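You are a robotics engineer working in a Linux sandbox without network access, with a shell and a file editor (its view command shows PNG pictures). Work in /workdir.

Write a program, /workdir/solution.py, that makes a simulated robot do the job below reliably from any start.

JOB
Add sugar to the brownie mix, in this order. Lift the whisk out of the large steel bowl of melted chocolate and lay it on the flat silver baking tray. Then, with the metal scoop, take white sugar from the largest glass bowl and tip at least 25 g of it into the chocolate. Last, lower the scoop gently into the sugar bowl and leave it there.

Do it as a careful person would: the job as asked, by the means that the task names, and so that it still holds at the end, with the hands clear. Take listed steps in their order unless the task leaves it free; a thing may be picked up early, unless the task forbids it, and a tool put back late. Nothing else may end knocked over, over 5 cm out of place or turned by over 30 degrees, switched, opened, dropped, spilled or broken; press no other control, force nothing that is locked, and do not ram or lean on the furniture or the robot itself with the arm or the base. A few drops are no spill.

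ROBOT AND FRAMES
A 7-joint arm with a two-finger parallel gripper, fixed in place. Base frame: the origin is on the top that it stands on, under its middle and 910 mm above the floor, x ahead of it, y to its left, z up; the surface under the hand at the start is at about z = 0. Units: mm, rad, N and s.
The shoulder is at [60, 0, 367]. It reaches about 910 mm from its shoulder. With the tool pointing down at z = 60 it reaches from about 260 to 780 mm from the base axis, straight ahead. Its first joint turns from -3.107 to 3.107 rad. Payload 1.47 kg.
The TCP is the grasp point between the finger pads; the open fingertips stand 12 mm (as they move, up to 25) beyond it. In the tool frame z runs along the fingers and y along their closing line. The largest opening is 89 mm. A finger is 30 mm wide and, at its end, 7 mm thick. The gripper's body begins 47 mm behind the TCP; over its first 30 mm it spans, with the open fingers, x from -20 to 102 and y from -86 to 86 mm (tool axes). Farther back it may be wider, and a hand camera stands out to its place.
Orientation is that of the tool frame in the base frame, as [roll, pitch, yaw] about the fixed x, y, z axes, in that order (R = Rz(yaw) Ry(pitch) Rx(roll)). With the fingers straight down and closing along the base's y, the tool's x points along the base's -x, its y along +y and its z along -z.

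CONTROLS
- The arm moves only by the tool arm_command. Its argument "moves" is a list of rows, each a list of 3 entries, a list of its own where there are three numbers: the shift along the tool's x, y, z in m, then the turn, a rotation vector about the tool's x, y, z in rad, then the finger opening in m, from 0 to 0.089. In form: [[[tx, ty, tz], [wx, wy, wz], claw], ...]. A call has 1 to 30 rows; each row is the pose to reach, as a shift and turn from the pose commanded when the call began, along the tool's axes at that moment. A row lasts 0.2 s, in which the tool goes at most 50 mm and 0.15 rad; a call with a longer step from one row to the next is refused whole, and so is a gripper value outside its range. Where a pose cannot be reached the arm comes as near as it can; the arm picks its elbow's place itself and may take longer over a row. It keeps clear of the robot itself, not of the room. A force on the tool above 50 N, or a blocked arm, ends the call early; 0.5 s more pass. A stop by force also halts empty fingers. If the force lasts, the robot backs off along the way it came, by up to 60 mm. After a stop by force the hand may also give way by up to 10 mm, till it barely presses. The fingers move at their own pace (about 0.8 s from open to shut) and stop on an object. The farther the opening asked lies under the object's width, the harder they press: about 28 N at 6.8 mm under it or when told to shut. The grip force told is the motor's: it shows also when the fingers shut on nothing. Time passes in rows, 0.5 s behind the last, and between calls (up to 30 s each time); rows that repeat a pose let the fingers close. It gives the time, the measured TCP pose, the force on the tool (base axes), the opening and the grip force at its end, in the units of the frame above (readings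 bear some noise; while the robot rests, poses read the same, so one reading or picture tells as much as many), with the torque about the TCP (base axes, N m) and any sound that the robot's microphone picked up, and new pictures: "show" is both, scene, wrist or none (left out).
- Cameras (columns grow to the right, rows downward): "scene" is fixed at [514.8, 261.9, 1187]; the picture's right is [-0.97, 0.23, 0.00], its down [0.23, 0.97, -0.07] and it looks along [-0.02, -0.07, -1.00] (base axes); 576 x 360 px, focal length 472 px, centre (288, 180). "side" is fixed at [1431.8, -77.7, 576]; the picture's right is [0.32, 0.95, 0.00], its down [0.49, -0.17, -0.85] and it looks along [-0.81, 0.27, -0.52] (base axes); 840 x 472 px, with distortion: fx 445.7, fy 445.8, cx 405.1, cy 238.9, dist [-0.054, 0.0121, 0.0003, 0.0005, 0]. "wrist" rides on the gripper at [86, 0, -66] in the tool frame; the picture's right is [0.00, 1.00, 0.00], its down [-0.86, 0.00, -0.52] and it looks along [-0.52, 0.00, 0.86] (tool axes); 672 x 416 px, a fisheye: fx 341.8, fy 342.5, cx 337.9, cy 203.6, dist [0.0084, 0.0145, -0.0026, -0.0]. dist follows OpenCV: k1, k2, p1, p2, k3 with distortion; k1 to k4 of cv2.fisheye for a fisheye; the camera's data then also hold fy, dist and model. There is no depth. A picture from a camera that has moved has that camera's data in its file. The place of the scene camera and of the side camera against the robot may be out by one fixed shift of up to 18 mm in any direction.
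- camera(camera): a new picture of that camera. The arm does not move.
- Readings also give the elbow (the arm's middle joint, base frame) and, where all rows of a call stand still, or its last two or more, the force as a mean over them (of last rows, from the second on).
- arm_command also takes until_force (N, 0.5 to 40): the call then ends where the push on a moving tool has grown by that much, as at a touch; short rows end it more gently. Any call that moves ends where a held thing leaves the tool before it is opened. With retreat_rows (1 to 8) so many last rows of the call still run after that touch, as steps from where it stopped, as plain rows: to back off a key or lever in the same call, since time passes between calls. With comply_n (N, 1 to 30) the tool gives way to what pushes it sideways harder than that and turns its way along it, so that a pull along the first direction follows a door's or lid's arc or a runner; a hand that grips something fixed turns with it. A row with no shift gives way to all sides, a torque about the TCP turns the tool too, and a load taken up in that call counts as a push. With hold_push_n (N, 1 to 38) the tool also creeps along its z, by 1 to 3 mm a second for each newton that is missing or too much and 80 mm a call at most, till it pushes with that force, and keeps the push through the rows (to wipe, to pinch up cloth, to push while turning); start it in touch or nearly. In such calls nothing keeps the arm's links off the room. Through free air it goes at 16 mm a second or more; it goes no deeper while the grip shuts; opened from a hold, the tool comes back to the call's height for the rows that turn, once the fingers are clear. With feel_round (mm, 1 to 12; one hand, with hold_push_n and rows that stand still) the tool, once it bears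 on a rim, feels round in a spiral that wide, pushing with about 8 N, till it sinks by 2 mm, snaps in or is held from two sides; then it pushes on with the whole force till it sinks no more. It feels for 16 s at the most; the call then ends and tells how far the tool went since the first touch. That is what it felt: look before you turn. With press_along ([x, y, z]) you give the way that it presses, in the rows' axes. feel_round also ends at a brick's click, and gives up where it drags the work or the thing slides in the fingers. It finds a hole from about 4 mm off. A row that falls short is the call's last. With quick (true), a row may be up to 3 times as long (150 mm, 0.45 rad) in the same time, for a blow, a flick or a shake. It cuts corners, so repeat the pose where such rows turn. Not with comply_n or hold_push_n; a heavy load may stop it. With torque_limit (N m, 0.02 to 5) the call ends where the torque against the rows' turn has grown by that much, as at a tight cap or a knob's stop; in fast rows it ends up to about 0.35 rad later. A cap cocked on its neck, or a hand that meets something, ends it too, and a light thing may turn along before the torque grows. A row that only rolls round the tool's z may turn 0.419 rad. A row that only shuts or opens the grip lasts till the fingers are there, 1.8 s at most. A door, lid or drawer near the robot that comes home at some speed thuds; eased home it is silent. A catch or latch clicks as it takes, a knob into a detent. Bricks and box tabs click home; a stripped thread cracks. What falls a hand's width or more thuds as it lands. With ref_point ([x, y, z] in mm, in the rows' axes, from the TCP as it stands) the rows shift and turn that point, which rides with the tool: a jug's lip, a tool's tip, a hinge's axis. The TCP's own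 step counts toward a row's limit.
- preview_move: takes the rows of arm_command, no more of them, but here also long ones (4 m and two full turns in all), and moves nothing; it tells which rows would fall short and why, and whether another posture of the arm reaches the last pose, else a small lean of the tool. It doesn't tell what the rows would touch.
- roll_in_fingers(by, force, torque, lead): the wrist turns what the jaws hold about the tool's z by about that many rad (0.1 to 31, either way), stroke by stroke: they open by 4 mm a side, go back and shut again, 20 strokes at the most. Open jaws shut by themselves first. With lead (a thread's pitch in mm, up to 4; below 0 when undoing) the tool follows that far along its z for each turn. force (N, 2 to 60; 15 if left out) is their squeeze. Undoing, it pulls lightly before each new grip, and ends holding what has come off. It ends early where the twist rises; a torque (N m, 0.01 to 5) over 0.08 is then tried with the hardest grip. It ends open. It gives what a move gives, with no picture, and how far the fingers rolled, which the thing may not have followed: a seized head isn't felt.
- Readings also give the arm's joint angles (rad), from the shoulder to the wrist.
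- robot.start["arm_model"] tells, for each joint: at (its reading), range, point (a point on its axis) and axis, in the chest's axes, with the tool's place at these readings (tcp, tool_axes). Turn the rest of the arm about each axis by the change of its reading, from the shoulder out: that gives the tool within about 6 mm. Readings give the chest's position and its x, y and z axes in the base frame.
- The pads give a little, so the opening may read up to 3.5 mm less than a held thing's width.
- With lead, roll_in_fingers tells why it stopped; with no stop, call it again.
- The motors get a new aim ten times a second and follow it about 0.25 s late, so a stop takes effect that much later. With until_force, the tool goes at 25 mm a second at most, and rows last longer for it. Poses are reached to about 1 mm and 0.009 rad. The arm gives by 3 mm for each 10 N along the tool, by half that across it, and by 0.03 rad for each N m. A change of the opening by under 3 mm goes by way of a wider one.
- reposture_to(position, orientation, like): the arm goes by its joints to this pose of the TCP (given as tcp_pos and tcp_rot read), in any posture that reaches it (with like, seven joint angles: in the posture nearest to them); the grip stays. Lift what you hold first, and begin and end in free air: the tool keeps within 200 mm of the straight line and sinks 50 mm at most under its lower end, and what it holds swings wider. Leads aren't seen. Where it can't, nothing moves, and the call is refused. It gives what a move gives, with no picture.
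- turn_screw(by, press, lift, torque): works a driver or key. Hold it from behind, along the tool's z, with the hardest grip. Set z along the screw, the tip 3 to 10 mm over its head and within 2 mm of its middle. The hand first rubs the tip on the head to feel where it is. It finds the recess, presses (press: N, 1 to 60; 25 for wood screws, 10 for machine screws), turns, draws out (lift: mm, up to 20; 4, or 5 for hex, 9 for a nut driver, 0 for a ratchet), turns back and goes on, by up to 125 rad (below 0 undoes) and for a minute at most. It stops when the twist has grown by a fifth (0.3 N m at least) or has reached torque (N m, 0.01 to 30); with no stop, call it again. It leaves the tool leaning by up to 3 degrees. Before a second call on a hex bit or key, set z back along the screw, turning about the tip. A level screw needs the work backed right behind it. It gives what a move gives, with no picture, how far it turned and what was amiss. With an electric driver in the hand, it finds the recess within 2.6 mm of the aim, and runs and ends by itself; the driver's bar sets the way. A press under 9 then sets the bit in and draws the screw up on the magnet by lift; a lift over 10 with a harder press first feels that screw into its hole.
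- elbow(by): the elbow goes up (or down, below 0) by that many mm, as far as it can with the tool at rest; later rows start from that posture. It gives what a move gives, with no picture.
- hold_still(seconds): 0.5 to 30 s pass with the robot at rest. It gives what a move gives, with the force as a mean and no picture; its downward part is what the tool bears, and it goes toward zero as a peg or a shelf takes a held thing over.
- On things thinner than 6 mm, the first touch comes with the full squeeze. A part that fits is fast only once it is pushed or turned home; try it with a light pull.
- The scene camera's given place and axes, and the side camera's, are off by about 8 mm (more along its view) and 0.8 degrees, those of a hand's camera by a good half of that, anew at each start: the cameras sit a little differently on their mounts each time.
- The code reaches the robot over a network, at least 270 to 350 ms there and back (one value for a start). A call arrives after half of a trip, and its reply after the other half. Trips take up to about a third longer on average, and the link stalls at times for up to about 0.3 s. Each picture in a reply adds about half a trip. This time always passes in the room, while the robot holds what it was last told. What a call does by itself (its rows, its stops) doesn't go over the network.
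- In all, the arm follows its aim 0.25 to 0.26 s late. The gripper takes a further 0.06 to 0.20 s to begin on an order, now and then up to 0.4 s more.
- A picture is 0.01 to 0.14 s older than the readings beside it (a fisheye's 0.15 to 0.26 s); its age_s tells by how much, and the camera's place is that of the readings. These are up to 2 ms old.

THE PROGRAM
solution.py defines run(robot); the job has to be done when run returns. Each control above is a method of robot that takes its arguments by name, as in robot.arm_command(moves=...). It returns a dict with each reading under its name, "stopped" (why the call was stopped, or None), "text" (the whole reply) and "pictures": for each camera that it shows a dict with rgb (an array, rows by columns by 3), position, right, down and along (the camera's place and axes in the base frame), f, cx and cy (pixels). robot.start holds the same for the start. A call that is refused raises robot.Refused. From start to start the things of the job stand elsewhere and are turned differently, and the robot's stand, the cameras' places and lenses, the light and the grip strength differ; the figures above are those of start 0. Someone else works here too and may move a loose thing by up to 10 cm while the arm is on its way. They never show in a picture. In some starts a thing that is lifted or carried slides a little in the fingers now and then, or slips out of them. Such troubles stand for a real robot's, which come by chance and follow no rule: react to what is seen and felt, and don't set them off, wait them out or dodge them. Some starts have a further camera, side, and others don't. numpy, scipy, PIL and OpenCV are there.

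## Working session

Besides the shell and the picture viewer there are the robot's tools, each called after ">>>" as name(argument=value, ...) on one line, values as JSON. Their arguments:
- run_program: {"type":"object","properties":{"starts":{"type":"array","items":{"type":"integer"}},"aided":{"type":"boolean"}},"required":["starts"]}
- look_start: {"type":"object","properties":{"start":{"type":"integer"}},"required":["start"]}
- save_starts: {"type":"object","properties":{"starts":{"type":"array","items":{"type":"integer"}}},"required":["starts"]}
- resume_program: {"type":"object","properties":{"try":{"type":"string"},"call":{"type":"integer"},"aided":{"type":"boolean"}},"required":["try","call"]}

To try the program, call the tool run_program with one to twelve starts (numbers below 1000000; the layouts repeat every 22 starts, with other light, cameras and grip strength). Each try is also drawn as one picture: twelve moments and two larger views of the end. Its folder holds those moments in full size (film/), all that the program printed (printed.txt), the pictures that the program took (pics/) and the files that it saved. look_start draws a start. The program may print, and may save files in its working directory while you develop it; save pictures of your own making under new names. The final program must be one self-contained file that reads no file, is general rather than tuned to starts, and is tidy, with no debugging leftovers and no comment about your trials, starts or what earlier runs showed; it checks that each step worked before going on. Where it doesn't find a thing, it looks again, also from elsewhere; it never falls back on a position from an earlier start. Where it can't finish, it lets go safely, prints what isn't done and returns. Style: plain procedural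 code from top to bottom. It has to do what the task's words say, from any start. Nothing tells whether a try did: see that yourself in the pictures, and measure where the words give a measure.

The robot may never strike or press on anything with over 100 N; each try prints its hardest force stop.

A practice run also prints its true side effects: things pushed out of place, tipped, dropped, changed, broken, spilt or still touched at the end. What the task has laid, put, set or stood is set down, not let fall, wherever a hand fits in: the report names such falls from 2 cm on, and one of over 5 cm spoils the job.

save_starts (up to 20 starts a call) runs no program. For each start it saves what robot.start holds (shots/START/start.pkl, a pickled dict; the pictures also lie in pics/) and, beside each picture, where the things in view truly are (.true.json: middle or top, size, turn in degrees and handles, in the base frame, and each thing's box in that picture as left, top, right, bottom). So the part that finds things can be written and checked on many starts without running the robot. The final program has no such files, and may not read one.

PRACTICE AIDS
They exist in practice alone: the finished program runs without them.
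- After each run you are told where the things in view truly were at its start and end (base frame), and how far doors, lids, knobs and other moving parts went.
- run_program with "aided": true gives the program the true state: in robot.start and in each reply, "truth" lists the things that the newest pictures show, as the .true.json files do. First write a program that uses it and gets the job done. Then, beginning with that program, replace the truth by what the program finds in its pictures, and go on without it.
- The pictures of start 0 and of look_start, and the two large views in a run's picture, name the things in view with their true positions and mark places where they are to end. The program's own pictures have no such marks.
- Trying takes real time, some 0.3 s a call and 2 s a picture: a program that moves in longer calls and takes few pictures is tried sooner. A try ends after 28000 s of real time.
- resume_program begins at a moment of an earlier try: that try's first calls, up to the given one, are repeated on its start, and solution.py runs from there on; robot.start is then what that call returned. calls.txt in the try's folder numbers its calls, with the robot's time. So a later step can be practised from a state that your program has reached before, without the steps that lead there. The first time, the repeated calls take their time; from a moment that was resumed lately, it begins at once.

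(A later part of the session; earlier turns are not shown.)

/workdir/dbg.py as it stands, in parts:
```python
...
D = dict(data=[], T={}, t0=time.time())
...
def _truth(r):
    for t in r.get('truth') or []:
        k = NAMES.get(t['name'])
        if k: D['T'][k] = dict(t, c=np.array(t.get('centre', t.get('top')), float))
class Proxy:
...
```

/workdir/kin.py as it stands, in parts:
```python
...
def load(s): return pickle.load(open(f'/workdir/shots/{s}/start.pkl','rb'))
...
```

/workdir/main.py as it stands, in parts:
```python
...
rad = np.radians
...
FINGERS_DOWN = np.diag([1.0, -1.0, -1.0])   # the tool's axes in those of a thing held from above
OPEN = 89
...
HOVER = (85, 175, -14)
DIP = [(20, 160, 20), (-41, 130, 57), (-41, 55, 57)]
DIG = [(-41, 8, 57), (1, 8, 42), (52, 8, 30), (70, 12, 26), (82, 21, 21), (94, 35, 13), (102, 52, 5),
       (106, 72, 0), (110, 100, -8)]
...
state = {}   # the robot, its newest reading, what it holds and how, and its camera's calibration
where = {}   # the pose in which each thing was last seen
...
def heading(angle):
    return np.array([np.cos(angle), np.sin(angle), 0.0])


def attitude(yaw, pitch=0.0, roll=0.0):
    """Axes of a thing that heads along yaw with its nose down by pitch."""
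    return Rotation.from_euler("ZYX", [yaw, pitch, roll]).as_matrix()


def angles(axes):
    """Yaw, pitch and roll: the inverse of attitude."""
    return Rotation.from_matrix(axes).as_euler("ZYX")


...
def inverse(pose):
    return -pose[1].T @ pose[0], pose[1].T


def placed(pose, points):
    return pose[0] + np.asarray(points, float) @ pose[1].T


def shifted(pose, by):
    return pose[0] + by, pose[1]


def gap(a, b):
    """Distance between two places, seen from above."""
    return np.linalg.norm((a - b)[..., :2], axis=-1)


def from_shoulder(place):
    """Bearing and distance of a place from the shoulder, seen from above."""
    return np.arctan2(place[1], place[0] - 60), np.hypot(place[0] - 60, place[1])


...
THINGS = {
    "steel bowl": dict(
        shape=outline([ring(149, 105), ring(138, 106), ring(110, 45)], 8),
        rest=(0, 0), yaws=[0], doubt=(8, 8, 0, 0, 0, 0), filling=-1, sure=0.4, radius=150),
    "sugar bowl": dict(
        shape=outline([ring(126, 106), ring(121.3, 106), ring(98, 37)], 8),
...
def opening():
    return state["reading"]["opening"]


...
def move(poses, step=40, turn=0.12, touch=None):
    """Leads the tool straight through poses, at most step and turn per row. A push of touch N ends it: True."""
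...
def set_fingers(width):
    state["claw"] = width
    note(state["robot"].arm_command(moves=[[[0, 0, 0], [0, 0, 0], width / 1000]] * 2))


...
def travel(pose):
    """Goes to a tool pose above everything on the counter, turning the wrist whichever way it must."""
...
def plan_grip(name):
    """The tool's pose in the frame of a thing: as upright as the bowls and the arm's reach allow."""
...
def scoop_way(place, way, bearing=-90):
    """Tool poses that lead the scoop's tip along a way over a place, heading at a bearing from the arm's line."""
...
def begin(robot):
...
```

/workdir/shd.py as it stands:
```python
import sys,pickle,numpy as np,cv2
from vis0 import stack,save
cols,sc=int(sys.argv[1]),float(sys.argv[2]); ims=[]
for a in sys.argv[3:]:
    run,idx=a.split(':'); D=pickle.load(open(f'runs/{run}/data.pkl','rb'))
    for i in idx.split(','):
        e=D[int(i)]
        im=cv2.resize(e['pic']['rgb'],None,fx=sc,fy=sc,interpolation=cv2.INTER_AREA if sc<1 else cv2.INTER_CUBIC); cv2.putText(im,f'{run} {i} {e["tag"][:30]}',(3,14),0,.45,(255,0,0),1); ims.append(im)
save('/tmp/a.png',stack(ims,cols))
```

```bash
cd /workdir; cat runs/025_start0/log.txt | cut -c1-220 | head -60; python -c "
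import pickle
s=pickle.load(open('shots/0/start.pkl','rb'))
import numpy as np
np.set_printoptions(precision=3,suppress=True)
for k,v in s['arm_model'].items(): print(k,np.array(v) if not isinstance(v,str) else v)
"; nproc
```

```text
{'stopped': None, 'text': 'every row is in reach', 'every row is in reach': '', 'truth': [{'name': 'steel balloon whisk', 'centre': [733.0, 229.0, 90.0], 'size': [325.0, 70.0, 69.0], 'yaw': 140.0, 'tilt': 26, 'foot_top_z
top 0 [0.87, -0.34, 0.13, 2.96, -0.48, 0.52, 2.34] [1.0, -0.33, -0.02, 2.94, -0.57, 0.55, 2.4] [23.3, -32.2, 661.9]
dip 0 [1.2, -0.74, -0.42, 3.01, 0.05, 0.6, 1.78] [0.83, -0.67, 0.04, 2.98, 0.54, 0.67, 1.43] [22.2, -157.5, 618.8]
dip 1 [1.32, -0.94, -1.12, 2.98, 0.28, 0.74, 1.26] [0.28, -0.47, 0.01, 2.89, 1.07, 1.25, 0.66] [52.8, -228.0, 561.1]
dip 2 [1.61, -0.83, -1.5, 2.99, 0.3, 0.52, 1.01] [0.34, -0.15, 0.0, 2.88, 1.22, 1.1, 0.37] [118.0, -209.4, 567.9]
dig 0 [1.99, -0.69, -1.69, 3.0, 0.34, 0.15, 0.97] [0.56, -0.02, 0.0, 2.88, 1.42, 0.74, 0.25] [185.3, -151.9, 591.4]
dig 1 [2.08, -0.54, -1.69, 3.02, 0.35, 0.04, 1.0] [0.66, 0.01, -0.0, 2.88, 1.45, 0.52, 0.26] [184.1, -111.2, 613.9]
dig 2 [2.34, -0.25, -1.65, 3.03, 0.44, -0.07, 1.18] [0.91, 0.04, -0.0, 2.89, 1.49, 0.18, 0.4] [150.9, -18.3, 651.1]
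dig 3 [2.66, 0.38, -1.41, 2.95, 1.06, 0.2, 1.15] [0.68, -0.04, -0.01, 2.95, -0.98, 0.17, 2.58] [-15.9, 100.2, 634.9]
dig 4 ["out of reach, approached as far as the arm can: row 4 (row 4: the arm would meet the robot's body; short by 7.0 mm and 0.017 rad)"]
dig 4 [2.93, 0.55, -1.64, 2.94, 0.96, 0.4, 1.29] [1.0, -0.33, -0.02, 2.94, -0.57, 0.55, 2.4] [-74.6, 82.6, 617.9]
carry 0 [1.99, 0.73, -1.26, 2.3, 0.72, 0.64, 1.31] [0.69, 0.22, -0.0, 2.33, -0.52, 0.56, 2.2] [20.7, 208.8, 574.4]
carry 1 [1.29, 1.0, -1.03, 1.43, 0.65, 1.02, 1.38] [0.6, 0.69, -0.0, 1.46, -0.33, 0.92, 1.92] [178.3, 237.2, 502.6]
pour 0 [0.86, 0.74, -0.67, 1.5, 1.36, 1.22, 1.08] [0.39, 0.63, 0.0, 1.52, 0.97, 0.95, 1.19] [232.8, 149.0, 555.4]
pour 1 [0.54, 0.76, -0.52, 1.5, 1.6, 1.54, 0.91] [0.17, 0.7, 0.0, 1.51, 1.33, 1.31, 0.93] [276.6, 99.7, 546.8]
pour 2 [0.25, 0.96, -0.39, 1.39, 1.81, 1.91, 0.87] [0.0, 0.92, 0.0, 1.39, 1.56, 1.71, 0.85] [323.3, 49.8, 496.3]
pour 3 [0.85, 0.74, -0.66, 1.49, 1.35, 1.22, 1.08] [0.39, 0.63, 0.0, 1.52, 0.97, 0.95, 1.19] [232.5, 150.0, 556.4]
pour 4 [1.23, 1.05, -1.03, 1.3, 0.63, 1.12, 1.58] [0.6, 0.77, -0.0, 1.32, -0.32, 1.03, 2.07] [189.8, 236.4, 493.4]
back 0 [1.97, 0.69, -1.24, 2.31, 0.68, 0.62, 1.34] [0.69, 0.22, -0.0, 2.33, -0.52, 0.56, 2.2] [24.9, 206.0, 580.7]
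top 0 [1.32, -0.33, -0.38, 2.92, -0.74, 0.61, 2.52] [1.0, -0.33, -0.02, 2.94, -0.57, 0.55, 2.4] [67.1, -50.8, 660.4]
dip 0 [1.42, -0.81, -0.74, 2.99, -0.34, 0.62, 2.04] [0.83, -0.67, 0.04, 2.98, 0.54, 0.67, 1.43] [68.4, -188.0, 598.4]
dip 1 [1.41, -1.17, -1.33, 2.98, -0.16, 0.73, 1.58] [0.28, -0.47, 0.01, 2.89, 1.07, 1.25, 0.66] [65.1, -269.1, 491.9]
dip 2 [1.61, -1.04, -1.7, 2.98, -0.24, 0.5, 1.37] [0.34, -0.15, 0.0, 2.88, 1.22, 1.1, 0.37] [124.0, -254.2, 511.0]
dig 0 [1.93, -0.77, -1.84, 3.02, -0.27, 0.16, 1.37] [0.56, -0.02, 0.0, 2.88, 1.42, 0.74, 0.25] [181.1, -182.3, 568.8]
dig 1 [2.06, -0.57, -1.86, 3.02, -0.25, 0.04, 1.42] [0.66, 0.01, -0.0, 2.88, 1.45, 0.52, 0.26] [186.3, -130.1, 605.2]
dig 2 [2.33, -0.24, -1.83, 3.05, -0.13, -0.08, 1.58] [0.91, 0.04, -0.0, 2.89, 1.49, 0.18, 0.4] [153.7, -27.4, 648.0]
dig 3 [1.74, -0.08, -1.1, 2.93, -1.12, 0.24, 2.68] [0.68, -0.04, -0.01, 2.95, -0.98, 0.17, 2.58] [105.1, 8.7, 662.1]
dig 4 [1.78, -0.45, -0.85, 2.89, -0.96, 0.77, 2.68] [1.0, -0.33, -0.02, 2.94, -0.57, 0.55, 2.4] [117.2, -83.1, 647.0]
carry 0 [1.61, 0.36, -0.89, 2.35, -0.0, 0.49, 1.83] [0.69, 0.22, -0.0, 2.33, -0.52, 0.56, 2.2] [95.6, 134.5, 629.5]
carry 1 [1.06, 0.79, -0.64, 1.47, 0.23, 0.9, 1.6] [0.6, 0.69, -0.0, 1.46, -0.33, 0.92, 1.92] [200.6, 192.1, 544.2]
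pour 0 [0.53, 0.63, -0.19, 1.52, 1.08, 1.01, 1.15] [0.39, 0.63, 0.0, 1.52, 0.97, 0.95, 1.19] [250.7, 101.1, 574.2]
pour 1 [0.26, 0.7, -0.12, 1.5, 1.38, 1.36, 0.92] [0.17, 0.7, 0.0, 1.51, 1.33, 1.31, 0.93] [285.7, 52.1, 558.9]
pour 2 [0.0, 0.92, 0.0, 1.39, 1.56, 1.71, 0.85] [0.0, 0.92, 0.0, 1.39, 1.56, 1.71, 0.85] [322.8, 3.7, 505.6]
pour 3 [0.55, 0.64, -0.22, 1.51, 1.1, 1.03, 1.14] [0.39, 0.63, 0.0, 1.52, 0.97, 0.95, 1.19] [246.9, 102.4, 568.4]
pour 4 [1.03, 0.87, -0.65, 1.32, 0.24, 1.02, 1.78] [0.6, 0.77, -0.0, 1.32, -0.32, 1.03, 2.07] [216.7, 198.8, 523.3]
back 0 [1.59, 0.34, -0.87, 2.35, -0.02, 0.5, 1.84] [0.69, 0.22, -0.0, 2.33, -0.52, 0.56, 2.2] [95.4, 130.3, 633.9]
at [ 1.171 -1.038 -0.779  2.211 -0.664  1.76  -2.581]
range [[-3.054  3.054]
 [-2.025  2.059]
 [-3.054  3.054]
 [-0.052  3.159]
 [-3.054  3.054]
 [-1.658  3.107]
 [-3.054  3.054]]
point [[  60.     0.     0. ]
 [  60.     0.     0. ]
 [ -38.1 -232.5  148.9]
 [   3.2 -229.4  181.1]
 [ 303.8  -97.   305.4]
 [ 303.8  -97.   305.4]
 [ 368.2  -56.6  208.4]]
axis [[ 0.     0.     1.   ]
 [-0.921  0.389  0.   ]
 [-0.335 -0.794  0.508]
 [-0.517  0.606  0.605]
 [ 0.832  0.522  0.188]
 [-0.532  0.847  0.   ]
 [ 0.     0.    -1.   ]]
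slides [False False False False False False False]
tcp [368.2 -56.6  58.6]
tool_axes [[-1.  0.  0.]
 [ 0.  1.  0.]
 [ 0.  0. -1.]]
2
```

```bash
cd /workdir; python - <<'E'
import json,glob,numpy as np
for s in range(22):
    t=json.load(open(glob.glob(f'shots/{s}/pics/*scene*.true.json')[0] if glob.glob(f'shots/{s}/pics/*scene*.true.json') else glob.glob(f'shots/{s}/*scene*.true.json')[0]))
    if s==0: print(json.dumps(t)[:1800])
    things=t if isinstance(t,list) else t.get('things')
    d={x['name']:x for x in things}
    f=lambda n:np.round(d[n].get('centre',d[n].get('top'))[:2]) if n in d else None
    su=f('large glass bowl of sugar'); st=f('large steel mixing bowl')
    print(s,su,'rad %.0f b %.0f'%(np.hypot(su[0]-60,su[1]),np.degrees(np.arctan2(su[1],su[0]-60))),st,'rad %.0f'%np.hypot(st[0]-60,st[1]),'gap %.0f'%np.linalg.norm(su-st),f('flour scoop'))
E
```

```text
{"time_s": 0.0, "things": [{"name": "steel balloon whisk", "centre": [733.0, 229.0, 90.0], "size": [325.0, 70.0, 69.0], "yaw": 140.0, "tilt": 26, "foot_top_z": [-15.0, 194.0], "box": [127, 192, 255, 262]}, {"name": "baking sheet", "top": [886.0, -20.0, 4.0], "size": [355.0, 235.0], "yaw": 0.0}, {"name": "flour scoop", "centre": [381.0, -51.0, 21.0], "size": [219.0, 75.0, 41.0], "yaw": 174.0, "tilt": 0, "foot_top_z": [0.0, 41.0], "handles": [[316.0, -46.0, 25.0]], "box": [272, 67, 360, 102]}, {"name": "large glass bowl of sugar", "centre": [278.0, 157.0, 53.0], "size": [255.0, 255.0, 106.0], "yaw": 95.0, "tilt": 0, "foot_top_z": [0.0, 106.0], "box": [327, 96, 439, 207]}, {"name": "large steel mixing bowl", "centre": [682.0, 283.0, 53.0], "size": [301.0, 301.0, 106.0], "yaw": 0.0, "tilt": 0, "foot_top_z": [0.0, 106.0], "box": [155, 179, 289, 314]}, {"name": "sugar bowl", "top": [278.0, 157.0, 5.0], "size":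 [108.0, 108.0], "yaw": 95.0}]}
0 [278. 157.] rad 269 b 36 [682. 283.] rad 683 gap 423 [381. -51.]
1 [271. 246.] rad 324 b 49 [599. 333.] rad 634 gap 339 [471. -27.]
2 [297. 230.] rad 330 b 44 [592. 333.] rad 628 gap 312 [432. -20.]
3 [355. 230.] rad 374 b 38 [651. 333.] rad 678 gap 313 [396.   7.]
4 [288. 235.] rad 327 b 46 [645. 305.] rad 660 gap 364 [428. -21.]
5 [284. 262.] rad 345 b 49 [645. 284.] rad 650 gap 362 [400.  -2.]
6 [292. 325.] rad 399 b 54 [645. 356.] rad 685 gap 354 [449.  62.]
7 [353. 220.] rad 366 b 37 [670. 333.] rad 695 gap 337 [500. -50.]
8 [320. 206.] rad 332 b 38 [683. 283.] rad 684 gap 371 [435. -99.]
9 [301. 244.] rad 343 b 45 [667. 283.] rad 670 gap 368 [415. -20.]
10 [288. 269.] rad 353 b 50 [645. 302.] rad 658 gap 359 [403.  70.]
11 [310. 184.] rad 310 b 36 [695. 254.] rad 684 gap 391 [520. -92.]
12 [373. 289.] rad 426 b 43 [672. 333.] rad 697 gap 302 [476. -29.]
13 [274. 215.] rad 303 b 45 [592. 283.] rad 603 gap 325 [419. -87.]
14 [272. 243.] rad 322 b 49 [597. 333.] rad 632 gap 337 [331. -36.]
15 [329. 269.] rad 380 b 45 [645. 299.] rad 657 gap 317 [373.   3.]
16 [328. 263.] rad 375 b 44 [654. 283.] rad 658 gap 327 [500.  -9.]
17 [272. 302.] rad 369 b 55 [678. 333.] rad 702 gap 407 [434. -14.]
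18 [297. 315.] rad 394 b 53 [678. 333.] rad 702 gap 381 [413.   6.]
19 [307. 304.] rad 392 b 51 [653. 333.] rad 680 gap 347 [495.  28.]
20 [350. 192.] rad 348 b 34 [645. 295.] rad 655 gap 312 [436. -16.]
21 [265. 275.] rad 343 b 53 [619. 333.] rad 651 gap 359 [357. -63.]
```

```bash
cd /workdir; cat > x5.py <<'E'
VERBOSE = False
def run(robot):
    _truth(robot.start); begin(Proxy(robot))
    su, st = D['T']['sugar bowl']['c'], D['T']['steel bowl']['c']
    f = open('log.txt', 'w')
    def go(tag, poses, **k):
        try: move(poses, **k)
        except RuntimeError as e: pass
        short = [l for l in state['reading']['text'].split('\n') if 'reach' in l]
        print(tag, np.round(state['reading']['joint angles'], 2).tolist(), short[0][40:] if short else '', file=f, flush=True)
    pl = st - 30 * heading(from_shoulder(st)[0])
    for b in (0, -30, -60, -90, -120):
      for roll in (-8, 8):
        state['hold'] = (np.array([0, 0, 4.]), FINGERS_DOWN @ attitude(0, 0, rad(roll)))
        print('==', b, roll, file=f)
        try:
            travel(scoop_way(su, [HOVER], b)[0])
        except Exception as e:
            print('travel', e, file=f); continue
        if opening() > 30: set_fingers(18)
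        go('dip', scoop_way(su, DIP, b), step=22)
        go('dig', scoop_way(su, DIG, b), step=8, turn=.06)
        go('top', scoop_way(su, [HOVER], b), step=8, turn=.05)
        go('carry', scoop_way((su + pl) / 2, [HOVER], (b - 90) / 2), step=30)
E
cat main.py dbg.py x5.py > solution.py
```

```text
(no output)
```

>>> run_program(starts=[0,13,1,3,6,12], aided=true)

```text
start 0: the program ran to its end; ended at 164 s after 56 calls; force stops 0; side effects: whisk doesn't lie flat; picture: runs/026_start0/film.png
truly, at the start (base frame, mm): steel balloon whisk middle [733.0, 229.0, 90.0], turned 140.0 degrees; baking sheet top [886.0, -20.0, 4.0], turned 0.0 degrees; flour scoop middle [381.0, -51.0, 21.0], turned 174.0 degrees; large glass bowl of sugar middle [278.0, 157.0, 53.0], turned 95.0 degrees; large steel mixing bowl middle [682.0, 283.0, 53.0], turned 0.0 degrees; sugar bowl top [278.0, 157.0, 5.0], turned 95.0 degrees
truly, at the end (base frame, mm): steel balloon whisk middle [733.0, 229.0, 90.0], turned 140.0 degrees; baking sheet top [886.0, -20.0, 4.0], turned 0.0 degrees; flour scoop middle [381.0, -51.0, 21.0], turned 174.0 degrees; large glass bowl of sugar middle [278.0, 157.0, 53.0], turned 95.0 degrees; large steel mixing bowl middle [682.0, 283.0, 53.0], turned 0.0 degrees; sugar bowl top [278.0, 157.0, 5.0], turned 95.0 degrees; small glass bowl of cocoa middle [411.0, 585.0, 28.0], turned 0.0 degrees; egg middle [560.0, 581.0, 39.0], turned -1.0 degrees; egg middle [620.0, 581.0, 39.0], turned 1.0 degrees; white egg tray middle [590.0, 610.0, 11.0], turned 0.0 degrees; glass bowl of flour middle [216.0, 570.0, 43.0], turned 0.0 degrees; egg middle [560.0, 640.0, 39.0], turned 0.0 degrees; egg middle [620.0, 641.0, 39.0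], turned -1.0 degrees
truly, parts that move: stand mixer beater turns from 0 (shut) to 180 (open) degrees: 0 at the start, 0 to 0 on the way, 0 at the end

start 13: the program ran to its end; ended at 103 s after 37 calls; force stops 0; side effects: whisk doesn't lie flat; picture: runs/026_start13/film.png
truly, at the start (base frame, mm): steel balloon whisk middle [643.0, 229.0, 90.0], turned 140.0 degrees; baking sheet top [797.0, -20.0, 4.0], turned 0.0 degrees; flour scoop middle [419.0, -87.0, 21.0], turned 74.0 degrees; large glass bowl of sugar middle [274.0, 215.0, 53.0], turned -76.0 degrees; large steel mixing bowl middle [592.0, 283.0, 53.0], turned 0.0 degrees; sugar bowl top [274.0, 215.0, 5.0], turned -76.0 degrees
truly, at the end (base frame, mm): steel balloon whisk middle [643.0, 229.0, 90.0], turned 140.0 degrees; baking sheet top [797.0, -20.0, 4.0], turned 0.0 degrees; flour scoop middle [419.0, -87.0, 21.0], turned 74.0 degrees; large glass bowl of sugar middle [274.0, 215.0, 53.0], turned -76.0 degrees; large steel mixing bowl middle [592.0, 283.0, 53.0], turned 0.0 degrees; sugar bowl top [274.0, 215.0, 5.0], turned -76.0 degrees; top left bench unit drawer middle [35.0, 67.0, -131.0], slid to 0.0 (shut 0.0, open 475.0); glass bowl of flour middle [127.0, 570.0, 43.0], turned 0.0 degrees; small glass bowl of cocoa middle [322.0, 585.0, 28.0], turned 0.0 degrees; kitchen scale middle [-150.0, 230.0, 9.0], turned 0.0 degrees; mixer bowl middle [-102.0, 485.0, 116.0], turned 0.0 degrees; stand mixer beater middle [-120.0, 485.0, 131.0], turned to 0.0 degrees (shut 0.0, open 180.0)
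truly, parts that move: top left bench unit drawer slides from 0 (shut) to 475 (open) mm: 0 at the start, 0 to 0 on the way, 0 at the end; second left bench unit drawer slides from 0 (shut) to 475 (open) mm: 0 at the start, 0 to 0 on the way, 0 at the end; stand mixer beater turns from 0 (shut) to 180 (open) degrees: 0 at the start, 0 to 0 on the way, 0 at the end; stand mixer head turns from 0 (shut) to 50 (open) degrees: -0 at the start, -0 to -0 on the way, -0 at the end

start 1: the program ran to its end; ended at 231 s after 80 calls; force stops 0; side effects: whisk doesn't lie flat; picture: runs/026_start1/film.png
truly, at the start (base frame, mm): steel balloon whisk middle [650.0, 279.0, 90.0], turned 140.0 degrees; baking sheet top [804.0, 30.0, 4.0], turned 0.0 degrees; flour scoop middle [471.0, -27.0, 21.0], turned 37.0 degrees; large glass bowl of sugar middle [271.0, 246.0, 53.0], turned -89.0 degrees; large steel mixing bowl middle [599.0, 333.0, 53.0], turned 0.0 degrees; sugar bowl top [271.0, 246.0, 5.0], turned -89.0 degrees
truly, at the end (base frame, mm): steel balloon whisk middle [650.0, 279.0, 90.0], turned 140.0 degrees; baking sheet top [804.0, 30.0, 4.0], turned 0.0 degrees; flour scoop middle [471.0, -27.0, 21.0], turned 37.0 degrees; large glass bowl of sugar middle [271.0, 246.0, 53.0], turned -89.0 degrees; large steel mixing bowl middle [599.0, 333.0, 53.0], turned 0.0 degrees; sugar bowl top [271.0, 246.0, 5.0], turned -89.0 degrees; small glass bowl of cocoa middle [329.0, 635.0, 28.0], turned 0.0 degrees; egg middle [560.0, 631.0, 39.0], turned -1.0 degrees; egg middle [620.0, 631.0, 39.0], turned 1.0 degrees; glass bowl of flour middle [134.0, 620.0, 43.0], turned 0.0 degrees; white egg tray middle [590.0, 660.0, 11.0], turned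 0.0 degrees; egg middle [560.0, 690.0, 39.0], turned 0.0 degrees; egg middle [620.0, 691.0, 39.0], turned -1.0 degrees
truly, parts that move: top left bench unit drawer slides from 0 (shut) to 475 (open) mm: 0 at the start, 0 to 0 on the way, 0 at the end; second left bench unit drawer slides from 0 (shut) to 475 (open) mm: 0 at the start, 0 to 0 on the way, 0 at the end; stand mixer beater turns from 0 (shut) to 180 (open) degrees: 0 at the start, 0 to 0 on the way, 0 at the end; stand mixer head turns from 0 (shut) to 50 (open) degrees: -0 at the start, -0 to -0 on the way, -0 at the end

start 3: the program ran to its end; ended at 221 s after 80 calls; force stops 0; side effects: whisk doesn't lie flat; picture: runs/026_start3/film.png
truly, at the start (base frame, mm): steel balloon whisk middle [702.0, 279.0, 90.0], turned 140.0 degrees; baking sheet top [855.0, 30.0, 4.0], turned 0.0 degrees; flour scoop middle [396.0, 7.0, 21.0], turned 159.0 degrees; large glass bowl of sugar middle [355.0, 230.0, 53.0], turned 0.0 degrees; large steel mixing bowl middle [651.0, 333.0, 53.0], turned 0.0 degrees; sugar bowl top [355.0, 230.0, 5.0], turned 0.0 degrees
truly, at the end (base frame, mm): steel balloon whisk middle [702.0, 279.0, 90.0], turned 140.0 degrees; baking sheet top [855.0, 30.0, 4.0], turned 0.0 degrees; flour scoop middle [396.0, 7.0, 21.0], turned 159.0 degrees; large glass bowl of sugar middle [355.0, 230.0, 53.0], turned 0.0 degrees; large steel mixing bowl middle [651.0, 333.0, 53.0], turned 0.0 degrees; sugar bowl top [355.0, 230.0, 5.0], turned 0.0 degrees; small glass bowl of cocoa middle [380.0, 635.0, 28.0], turned 0.0 degrees; egg middle [610.0, 631.0, 39.0], turned -1.0 degrees; egg middle [670.0, 631.0, 39.0], turned 1.0 degrees; white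 egg tray middle [640.0, 660.0, 11.0], turned 0.0 degrees; egg middle [610.0, 690.0, 39.0], turned 0.0 degrees; glass bowl of flour middle [185.0, 620.0, 43.0], turned 0.0 degrees; egg middle [670.0, 691.0, 39.0], turned -1.0 degrees; ramekin middle [770.0, 625.0, 23.0], turned 0.0 degrees
truly, parts that move: top left bench unit drawer slides from 0 (shut) to 475 (open) mm: 0 at the start, 0 to 0 on the way, 0 at the end; stand mixer beater turns from 0 (shut) to 180 (open) degrees: 0 at the start, 0 to 0 on the way, 0 at the end

start 6: the program ran to its end; ended at 224 s after 80 calls; force stops 0; side effects: whisk doesn't lie flat; picture: runs/026_start6/film.png
truly, at the start (base frame, mm): steel balloon whisk middle [696.0, 302.0, 90.0], turned 140.0 degrees; baking sheet top [850.0, 53.0, 4.0], turned 0.0 degrees; flour scoop middle [449.0, 62.0, 21.0], turned 27.0 degrees; large glass bowl of sugar middle [292.0, 325.0, 53.0], turned 8.0 degrees; large steel mixing bowl middle [645.0, 356.0, 53.0], turned 0.0 degrees; sugar bowl top [292.0, 325.0, 5.0], turned 8.0 degrees
truly, at the end (base frame, mm): steel balloon whisk middle [696.0, 302.0, 90.0], turned 140.0 degrees; baking sheet top [850.0, 53.0, 4.0], turned 0.0 degrees; flour scoop middle [449.0, 62.0, 21.0], turned 27.0 degrees; large glass bowl of sugar middle [292.0, 325.0, 53.0], turned 8.0 degrees; large steel mixing bowl middle [645.0, 356.0, 53.0], turned 0.0 degrees; sugar bowl top [292.0, 325.0, 5.0], turned 8.0 degrees; egg middle [560.0, 631.0, 39.0], turned -1.0 degrees; small glass bowl of cocoa middle [375.0, 658.0, 28.0], turned 0.0 degrees; egg middle [620.0, 631.0, 39.0], turned 1.0 degrees; egg middle [560.0, 690.0, 39.0], turned 0.0 degrees; white egg tray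 middle [590.0, 660.0, 11.0], turned 0.0 degrees; glass bowl of flour middle [180.0, 643.0, 43.0], turned 0.0 degrees; egg middle [620.0, 691.0, 39.0], turned -1.0 degrees; ramekin middle [765.0, 648.0, 23.0], turned 0.0 degrees
truly, parts that move: top left bench unit drawer slides from 0 (shut) to 475 (open) mm: 0 at the start, 0 to 0 on the way, 0 at the end; stand mixer beater turns from 0 (shut) to 180 (open) degrees: 0 at the start, 0 to 0 on the way, 0 at the end; stand mixer head turns from 0 (shut) to 50 (open) degrees: -0 at the start, -0 to -0 on the way, -0 at the end

start 12: the program ran to its end; ended at 220 s after 80 calls; force stops 0; side effects: whisk doesn't lie flat; picture: runs/026_start12/film.png
truly, at the start (base frame, mm): steel balloon whisk middle [723.0, 279.0, 90.0], turned 140.0 degrees; baking sheet top [876.0, 30.0, 4.0], turned 0.0 degrees; flour scoop middle [476.0, -29.0, 21.0], turned 96.0 degrees; large glass bowl of sugar middle [373.0, 289.0, 53.0], turned 180.0 degrees; large steel mixing bowl middle [672.0, 333.0, 53.0], turned 0.0 degrees; sugar bowl top [373.0, 289.0, 5.0], turned 180.0 degrees; glass bowl of flour middle [206.0, 620.0, 43.0], turned 0.0 degrees; small glass bowl of cocoa middle [401.0, 635.0, 28.0], turned 0.0 degrees; egg middle [560.0, 631.0, 39.0], turned -1.0 degrees
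truly, at the end (base frame, mm): steel balloon whisk middle [723.0, 279.0, 90.0], turned 140.0 degrees; baking sheet top [876.0, 30.0, 4.0], turned 0.0 degrees; flour scoop middle [476.0, -29.0, 21.0], turned 96.0 degrees; large glass bowl of sugar middle [373.0, 289.0, 53.0], turned 180.0 degrees; large steel mixing bowl middle [672.0, 333.0, 53.0], turned 0.0 degrees; sugar bowl top [373.0, 289.0, 5.0], turned 180.0 degrees; egg middle [560.0, 631.0, 39.0], turned -1.0 degrees; small glass bowl of cocoa middle [401.0, 635.0, 28.0], turned 0.0 degrees; egg middle [620.0, 631.0, 39.0], turned 1.0 degrees; white egg tray middle [590.0, 660.0, 11.0], turned 0.0 degrees; egg middle [560.0, 690.0, 39.0], turned 0.0 degrees; egg middle [620.0, 691.0, 39.0], turned -1.0 degrees; glass bowl of flour middle [206.0, 620.0, 43.0], turned 0.0 degrees; ramekin middle [791.0, 625.0, 23.0], turned 0.0 degrees
truly, parts that move: top left bench unit drawer slides from 0 (shut) to 475 (open) mm: 0 at the start, 0 to 0 on the way, 0 at the end
```

```bash
cd /workdir; for s in 0 13 1; do echo START $s; cat runs/026_start$s/log.txt | cut -c1-170 | awk '/^==/{printf "\n%s ", $0; next}{printf "| %s ", $0}' | sed 's/, / /g'; echo; done
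```

```text
START 0

== 0 -8 | travel a place is out of reach 
== 0 8 | travel a place is out of reach 
== -30 -8 | travel a place is out of reach 
== -30 8 | dip [1.16 0.19 -0.59 2.47 0.32 1.52 0.15]  | dig [1.16 -0.14 -0.5 3.01 -0.92 0.34 1.45]  | top [1.25 -0.66 -0.4 3.12 -0.8 0.76 1.46]  | carry [1.21 0.24 -0.49 2.32 -0.25 0.69 1.5]  
== -60 -8 | dip [1.79 -0.8 -1.63 2.78 0.01 0.98 0.92]  | dig [0.87 -0.06 -0.4 3.0 -1.43 0.04 2.31]  | top [1.17 -0.61 -0.37 3.14 -0.88 0.52 2.0]  | carry [1.08 0.18 -0.41 2.45 -0.43 0.41 1.88]  
== -60 8 | dip [1.14 0.16 -0.69 2.53 0.65 1.45 0.33]  | dig [1.42 -0.07 -0.64 2.91 -0.55 0.43 1.74]  | top [1.5 -0.4 -0.53 2.91 -0.65 0.81 1.97]  | carry [1.36 0.36 -0.65 2.2 -0.03 0.79 1.58]  
== -90 -8 | dip [1.61 -0.83 -1.5 2.99 0.29 0.52 1.01]  | dig [2.76 0.19 -1.76 3.03 0.12 0.06 1.81]  | top [3.06 0.55 -1.79 2.95 0.76 0.44 1.45] rm can: row 6 (row 6: the arm would meet the robot's body; short by 4.0 mm and 0.0 rad) | carry [1.94 0.62 -1.2 2.33 0.55 0.58 1.44]  
== -90 8 | dip [1.13 0.04 -0.76 2.67 0.97 1.25 0.5]  | dig [1.69 0.04 -0.86 2.81 -0.17 0.48 1.94]  | top [1.76 -0.22 -0.82 2.73 -0.46 0.85 2.29]  | carry [1.45 0.49 -0.79 2.08 0.18 0.91 1.66]  
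== -120 -8 | dip [1.02 -0.29 -0.51 2.98 1.85 0.69 0.34]  | dig [2.45 0.33 -1.39 2.88 0.5 0.26 2.04]  | top [2.83 0.54 -1.75 2.74 0.44 0.68 2.1]  | carry [1.75 0.6 -1.06 2.2 0.39 0.68 1.8]  
== -120 8 | dip [1.21 -0.13 -0.84 2.82 1.36 0.93 0.59]  | dig [1.84 0.17 -1.03 2.71 0.26 0.56 2.05]  | top [1.97 -0.06 -1.12 2.58 -0.18 0.86 2.48]  | carry [1.44 0.63 -0.86 1.93 0.35 1.04 1.78]  
START 13

== 0 -8 | dip [2.6 -0.79 -1.88 2.32 -0.38 1.66 0.53]  | dig [1.98 -0.55 -1.74 2.93 -1.38 0.36 0.77]  | top [1.3 -1.0 -1.21 3.15 -1.21 0.71 0.51]  | carry [2.18 -0.19 -1.57 2.68 -0.96 0.32 1.66]  
== 0 8 | dip [2.86 -0.6 -1.98 2.32 -0.38 1.68 0.46]  | dig [2.08 -0.4 -1.51 2.93 -1.48 0.5 1.18]  | top [1.5 -0.89 -0.97 3.14 -1.32 0.84 0.95]  | carry [2.09 0.21 -1.25 2.54 -0.17 0.53 1.2]  
== -30 -8 | travel a place is out of reach 
== -30 8 | dip [1.2 0.28 -0.46 2.34 0.34 1.56 0.16]  | dig [1.35 -0.05 -0.51 2.92 -0.8 0.3 1.36]  | top [1.42 -0.48 -0.44 3.02 -0.83 0.65 1.46]  | carry [1.34 0.17 -0.5 2.41 -0.3 0.68 1.56]  
== -60 -8 | dip [2.3 -0.25 -1.8 2.64 0.6 1.17 0.45]  | dig [2.74 0.09 -1.73 3.04 0.06 -0.05 1.2]  | top [3.07 0.16 -2.3 3.0 -1.12 -0.04 2.15]  | carry [3.07 0.17 -2.27 3.01 -0.88 -0.04 1.97] rm can: row 1 (row 1: joint 1 at its end (1 is at the shoulder); short by 18.0 mm and 0.052 rad) 
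== -60 8 | travel the arm fell short (out of reach) 
== -90 -8 | travel the arm fell short (out of reach) 
== -90 8 | travel the arm fell short (out of reach) 
== -120 -8 | travel the arm fell short (out of reach) 
== -120 8 | travel the arm fell short (out of reach) 
START 1

== 0 -8 | dip [0.64 0.29 0.14 2.27 0.05 1.58 -0.01]  | dig [0.62 -0.01 0.36 2.92 1.02 0.16 -0.91]  | top [0.87 -0.52 -0.02 3.16 0.46 0.3 -0.45]  | carry [0.08 0.06 0.64 2.63 -0.6 0.22 1.4]  
== 0 8 | dip [1.0 0.29 -0.05 2.28 -0.06 1.58 0.04]  | dig [1.0 -0.01 -0.25 2.92 -1.02 0.15 0.91]  | top [1.08 -0.53 -0.34 3.13 -0.86 0.37 0.7]  | carry [1.06 0.14 -0.19 2.43 -0.45 0.62 1.39]  
== -30 -8 | dip [1.54 0.36 -0.89 2.35 0.57 1.61 -0.04]  | dig [1.91 0.05 -0.72 2.9 1.23 0.02 -0.38]  | top [0.82 -0.49 0.38 3.16 0.49 0.19 0.36]  | carry [-1.19 -0.21 2.06 2.57 -0.03 0.26 1.29]  
== -30 8 | dip [1.15 0.32 -0.34 2.26 0.32 1.59 0.17]  | dig [1.5 0.01 -0.56 2.86 -0.7 0.3 1.29]  | top [1.54 -0.4 -0.5 2.95 -0.84 0.62 1.46]  | carry [1.51 0.25 -0.62 2.33 -0.2 0.69 1.47]  
== -60 -8 | dip [1.66 0.25 -1.07 2.52 0.92 1.47 0.2]  | dig [2.39 0.22 -1.07 2.87 1.14 0.06 0.39]  | top [1.98 -0.51 -1.01 2.92 -1.21 0.64 2.2]  | carry [2.86 -0.39 -2.0 2.38 -1.04 0.69 2.29]  
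== -60 8 | dip [1.13 0.28 -0.43 2.34 0.68 1.49 0.37]  | dig [1.77 0.1 -0.71 2.76 -0.29 0.41 1.52]  | top [1.86 -0.21 -0.69 2.75 -0.61 0.74 1.88]  | carry [1.59 0.38 -0.71 2.2 -0.0 0.79 1.56]  
== -90 -8 | dip [2.18 -0.43 -1.56 2.75 0.96 0.72 0.58]  | dig [2.64 -0.54 -1.78 2.72 -1.41 0.67 2.8]  | top [2.48 -0.51 -1.34 2.7 -1.13 0.89 2.74]  | carry [2.87 -0.6 -1.93 2.25 -1.13 0.95 2.58]  
== -90 8 | dip [0.99 0.17 -0.35 2.49 1.0 1.28 0.54]  | dig [1.68 0.19 -0.62 2.62 0.0 0.53 1.77]  | top [1.78 0.01 -0.62 2.56 -0.26 0.81 2.08]  | carry [1.52 0.46 -0.68 2.06 0.09 0.91 1.73]  
== -120 -8 | dip [2.26 -1.17 -1.55 2.9 0.86 -0.3 0.86]  | dig [3.06 -1.66 -1.64 2.41 1.33 -1.66 0.42] rm can: row 1 (row 1: joint 1 6 at its end (1 is at the shoulder); short by 7.0 mm and 0.14 rad) | top [3.06 -1.66 -1.64 2.42 1.34 -1.66 0.42] rm can: row 1 (row 1: joint 1 6 at its end (1 is at the shoulder); short by 6.0 mm and 0.017 rad) | carry [3.06 -1.65 -1.63 2.38 1.36 -1.66 0.38] rm can: row 1 (row 1: joint 1 6 at its end (1 is at the shoulder); short by 18.0 mm and 0.035 rad) 
== -120 8 | dip [1.04 0.07 -0.39 2.63 1.43 1.02 0.62]  | dig [1.6 0.26 -0.6 2.52 0.22 0.62 2.06]  | top [1.7 0.15 -0.64 2.4 -0.0 0.88 2.3]  | carry [1.42 0.52 -0.62 1.95 0.16 1.0 1.92]  
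```

```bash
cd /workdir; grep -n "reposture" runs/021_start9/calls.txt | cut -c1-330 | tail -12; sed -n 50,75p runs/021_start9/calls.txt | cut -c1-200; cat runs/021_start9/printed.txt | cut -c1-300 | head -20
```

```text
86:86 173.1 s reposture_to
88:88 176.8 s reposture_to
91:91 182.3 s reposture_to
94:94 185.4 s reposture_to
96:96 188.2 s reposture_to
99:99 192.2 s reposture_to
101:101 196.0 s reposture_to
104:104 200.2 s reposture_to
107:107 203.4 s reposture_to
109:109 207.0 s reposture_to
112:112 211.5 s reposture_to
114:114 215.2 s reposture_to
50 110.7 s reposture_to
51 112.4 s arm_command
52 114.3 s arm_command
53 114.7 s camera
54 116.7 s arm_command
55 117.1 s camera
56 120.6 s arm_command
57 121.0 s camera
58 123.6 s arm_command
59 125.3 s arm_command
60 130.5 s arm_command
61 130.9 s camera
62 132.9 s arm_command
63 134.7 s arm_command
64 136.8 s arm_command
65 141.6 s reposture_to
66 141.9 s camera
67 142.8 s camera
68 144.5 s reposture_to
69 144.9 s camera
70 147.4 s reposture_to
71 147.8 s camera
72 148.7 s camera
73 151.3 s reposture_to
74 151.7 s camera
75 155.7 s reposture_to
Trouble: the scoop is no longer where it was
Trouble: it found no way there; nothing moved
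Trouble: the sugar bowl is not to be seen
Trouble: the sugar bowl is not to be seen
Traceback (most recent call last):
  File "solution.py", line 953, in run
    dig()
    ~~~^^
  File "solution.py", line 928, in dig
    locate("sugar bowl", hover)
    ~~~~~~^^^^^^^^^^^^^^^^^^^^^
  File "solution.py", line 572, in locate
    go_over(place)
    ~~~~~~~^^^^^^^
  File "solution.py", line 723, in hover
    carry(within_reach(scoop_way(place, [HOVER])[0]))
```

```bash
cd /workdir; cat > off.py <<'E'
import json,glob,pickle,numpy as np
import main as M
from main import *
np.set_printoptions(precision=2,suppress=True,linewidth=170)
def setup(s):
    start=pickle.load(open(f'shots/{s}/start.pkl','rb'))
    arm = {key: np.array(start["arm_model"][key], float) for key in ("at", "range", "point", "axis", "tcp", "tool_axes")}
    arm["axis"] /= np.linalg.norm(arm["axis"], axis=1, keepdims=True)
    arm["chest"] = np.array(start["chest position"], float)
    state.update(reading=start, arm=arm, claw=OPEN, held=None, grams=0.0, random=np.random.default_rng(0))
    fs=glob.glob(f'shots/{s}/pics/*scene*.true.json') or glob.glob(f'shots/{s}/*scene*.true.json')
    d={x['name']:x for x in json.load(open(fs[0]))['things']}
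    where.clear()
    for n,k in (('large glass bowl of sugar','sugar bowl'),('large steel mixing bowl','steel bowl')):
        where[k]=(np.r_[d[n]['centre'][:2],0.],np.eye(3))
    sc=d['flour scoop']; R=attitude(rad(sc['yaw']))
    where['scoop']=(np.array(sc['centre'])-R@[37,1.5,-2.5],R)
    return d
E
cat > t11.py <<'E'
from off import *
import collections
rng=np.random.default_rng(0); C=collections.Counter()
def rl():
    p=plan_grip('scoop'); a=np.degrees(angles(FINGERS_DOWN@inverse(p)[1])); return int(round(a[2])),int(round(a[1]))
for s in range(22):
    setup(s); base=where['scoop']; r0=rl(); out=[]
    for k in range(6):
        while True:
            where['scoop']=shifted(base,rng.uniform(50,100)*heading(rng.uniform(0,7)))
            pts=placed(where['scoop'],THINGS['scoop']['shape'][0])
            if min(gap(pts,where['sugar bowl'][0]).min()-128,gap(pts,where['steel bowl'][0]).min()-150)>5: break
        try: r=rl()
        except RuntimeError: r='x'
        out.append(r); C[r]+=1
    print(s,r0,out)
print(C)
E
time python t11.py; grep -h "hold" runs/015_start*/printed.txt | cut -c1-250 | head -30
```

```text
0 (10, 0) [(10, 0), (0, 0), (0, 0), (0, 0), (0, 0), (0, 0)]
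1 (0, 0) [(0, 0), (0, 0), (0, 0), (0, 0), (0, 0), (0, 0)]
2 (0, 0) [(0, 0), (0, 0), (0, 0), (0, 0), (-10, 0), (0, 0)]
3 (0, 0) [(0, 0), (0, 0), (0, 0), (0, 0), (0, 0), (0, 0)]
4 (0, 0) [(0, 0), (0, 0), (0, 0), (0, 0), (0, 0), (0, 0)]
5 (0, 0) [(0, 0), (0, -12), (10, 0), (0, 0), (0, 0), (0, 0)]
6 (0, 0) [(0, 0), (0, 0), (0, 0), (0, 0), (0, 0), (0, 0)]
7 (0, 0) [(0, 0), (0, 0), (0, 0), (0, 0), (0, 0), (0, 0)]
8 (0, 0) [(0, 0), (0, 0), (0, 0), (0, 0), (0, 0), (0, 0)]
9 (0, 0) [(0, 0), (-30, 0), (0, 0), (0, 0), (0, 0), (0, 0)]
10 (0, 0) [(10, 0), (10, 0), (0, 0), (0, 0), (0, 0), (10, 0)]
11 (0, 0) [(0, 0), (0, 0), (0, 0), (0, 0), (0, 0), (0, 0)]
12 (0, 0) [(0, 0), (0, 0), (0, 0), (0, 0), (0, 0), (0, 0)]
13 (0, 0) [(0, 0), (0, 0), (0, 0), (0, 0), (0, 0), (0, 0)]
14 (0, 0) [(10, 0), (10, 0), (0, 0), (10, 0), (0, 0), (10, 0)]
15 (10, 0) [(0, 0), (0, 0), (0, 0), (0, 0), (0, 0), (0, 0)]
16 (0, 0) [(0, 0), (0, 0), (10, 0), (0, 0), (10, 0), (0, 0)]
17 (0, 0) [(0, 0), (0, 0), (0, 0), (0, 0), (0, 0), (0, 0)]
18 (0, 0) [(0, 0), (0, 0), (0, 0), (0, 0), (0, 0), (0, 0)]
19 (0, 0) [(0, 0), (0, 0), (0, 0), (0, 0), (0, 0), (0, 0)]
20 (0, 0) [(-20, 0), (-20, 0), (0, 0), (0, 0), (0, 0), (-10, 0)]
21 (0, 0) [(0, 0), (0, 0), (0, 0), (0, 0), (0, 0), (0, 0)]
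Counter({(0, 0): 115, (10, 0): 11, (-10, 0): 2, (-20, 0): 2, (0, -12): 1, (-30, 0): 1})
pick_up t=33 r=59 tray:0.70[-2.  2.] steel:0.74[1. 2.] whisk:0.60[ -5.  -6. -63.] whisk:0.68[ 2.  1. -0.] whisk:0.65[ 332. -278.  -64.] whisk:0.69[ 3.  2. -0.] op25.1 hold[0. 0. 8.][-0. 10. 10.]
pick_up t=94 r=174 tray:0.71[-2.  2.] whisk:0.86[-1.  2. -2.] sugar:0.76[-0.  1.] scoop:0.76[-0.  1.  0.] scoop:0.25 op17.9 hold[-0. -0.  4.][ 0.  0. -4.]
fill_scoop t=146 r=269 sugar:0.52[1. 2.] W116 W158 hold[ 1. -8.]
pour t=204 r=629 steel:0.70[ 2. -0.] W165 W109 hold[ 1. -8.]
pick_up t=34 r=61 tray:0.70[-2.  1.] steel:0.72[-0.  1.] whisk:0.55[ -6.  -6. -63.] whisk:0.64[ 1. -1.  0.] whisk:0.59[ 329. -284.  -64.] whisk:0.60[ 1. -0. -0.] op25.1 hold[0. 0. 8.][ 0. 10. 10.]
pick_up t=99 r=177 tray:0.70[-2.  0.] whisk:0.88[-1. -1. -1.] sugar:0.77[-1.  0.] scoop:0.78[ 0. -0. -0.] op18.1 hold[-0. -0.  4.][-0.  0. -8.]
fill_scoop t=151 r=271 sugar:0.48[-1.  2.] W106 W167 hold[ 0. -9.]
pour t=210 r=583 steel:0.54[-0. -3.] W164 W110 hold[ 4. -2.]
pick_up t=32 r=58 tray:0.66[-3.  2.] steel:0.76[0. 1.] whisk:0.59[ -97. -147.  -63.] whisk:0.63[-2.  2. -2.] whisk:0.63[ 325. -288.  -64.] whisk:0.63[1. 2. 0.] op25.0 hold[0. 0. 8.][-0. 10.  0.]
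pick_up t=114 r=189 sugar:0.76[-1.  0.] scoop:0.78[-0.  1.  0.] op17.9 hold[0. 0. 4.][0. 0. 7.]
fill_scoop t=164 r=275 sugar:0.51[0. 1.] W106 W180 hold[1. 9.]
pour t=169 r=299 steel:0.53[ 3. -1.] hold[1. 9.]
fill_scoop t=214 r=426 sugar:0.51[0. 0.] W169 W197 hold[1. 9.]
pour t=272 r=771 steel:0.57[ 2. -1.] W187 W115 hold[1. 8.]
pick_up t=32 r=58 tray:0.70[-4.  0.] steel:0.74[-3. -1.] whisk:0.57[ 42. -57. -64.] whisk:0.63[ 0. -1.  0.] whisk:0.65[ 325. -217.  -65.] whisk:0.59[-0. -1. -0.] op25.4 hold[0. 0. 8.][-0. 10. 10.]
pick_up t=95 r=166 tray:0.72[-5. -0.] whisk:0.90[-3. -1. -3.] sugar:0.77[-1. -1.] scoop:0.76[-1.  1. -0.] op18.0 hold[0. 0. 4.][ 0. -0. -4.]
fill_scoop t=148 r=254 sugar:0.53[-1.  1.] W104 W166 hold[ 1. -6.]
pour t=205 r=618 steel:0.62[ 1. -1.] W159 W109 hold[ 1. -5.]
real	0m8.264s
user	0m8.121s
sys	0m0.133s
```

```bash
cd /workdir; python shd.py 4 0.55 021_start1:-4,-3,-2,-1 021_start4:-4,-3,-2,-1 021_start8:-4,-3,-2,-1 021_start11:-4,-3,-2,-1; sed -n 1,60p vis0.py | grep -n "def "
```

```text
2:def loadpic(f):
8:def project(c,P):
20:def plane_view(c,o,eu,ev,ur,vr,res,grid=10):
35:def stack(ims,cols):
42:def save(f,im): cv2.imwrite(f,im[:,:,::-1] if im.ndim==3 else im)
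43:def hd(a): return np.array([np.cos(np.radians(a)),np.sin(np.radians(a)),0])
45:def truth(s):
50:def shot(s,cam): return pickle.load(open(f'/workdir/shots/{s}/start.pkl','rb'))['pictures'][cam]
```

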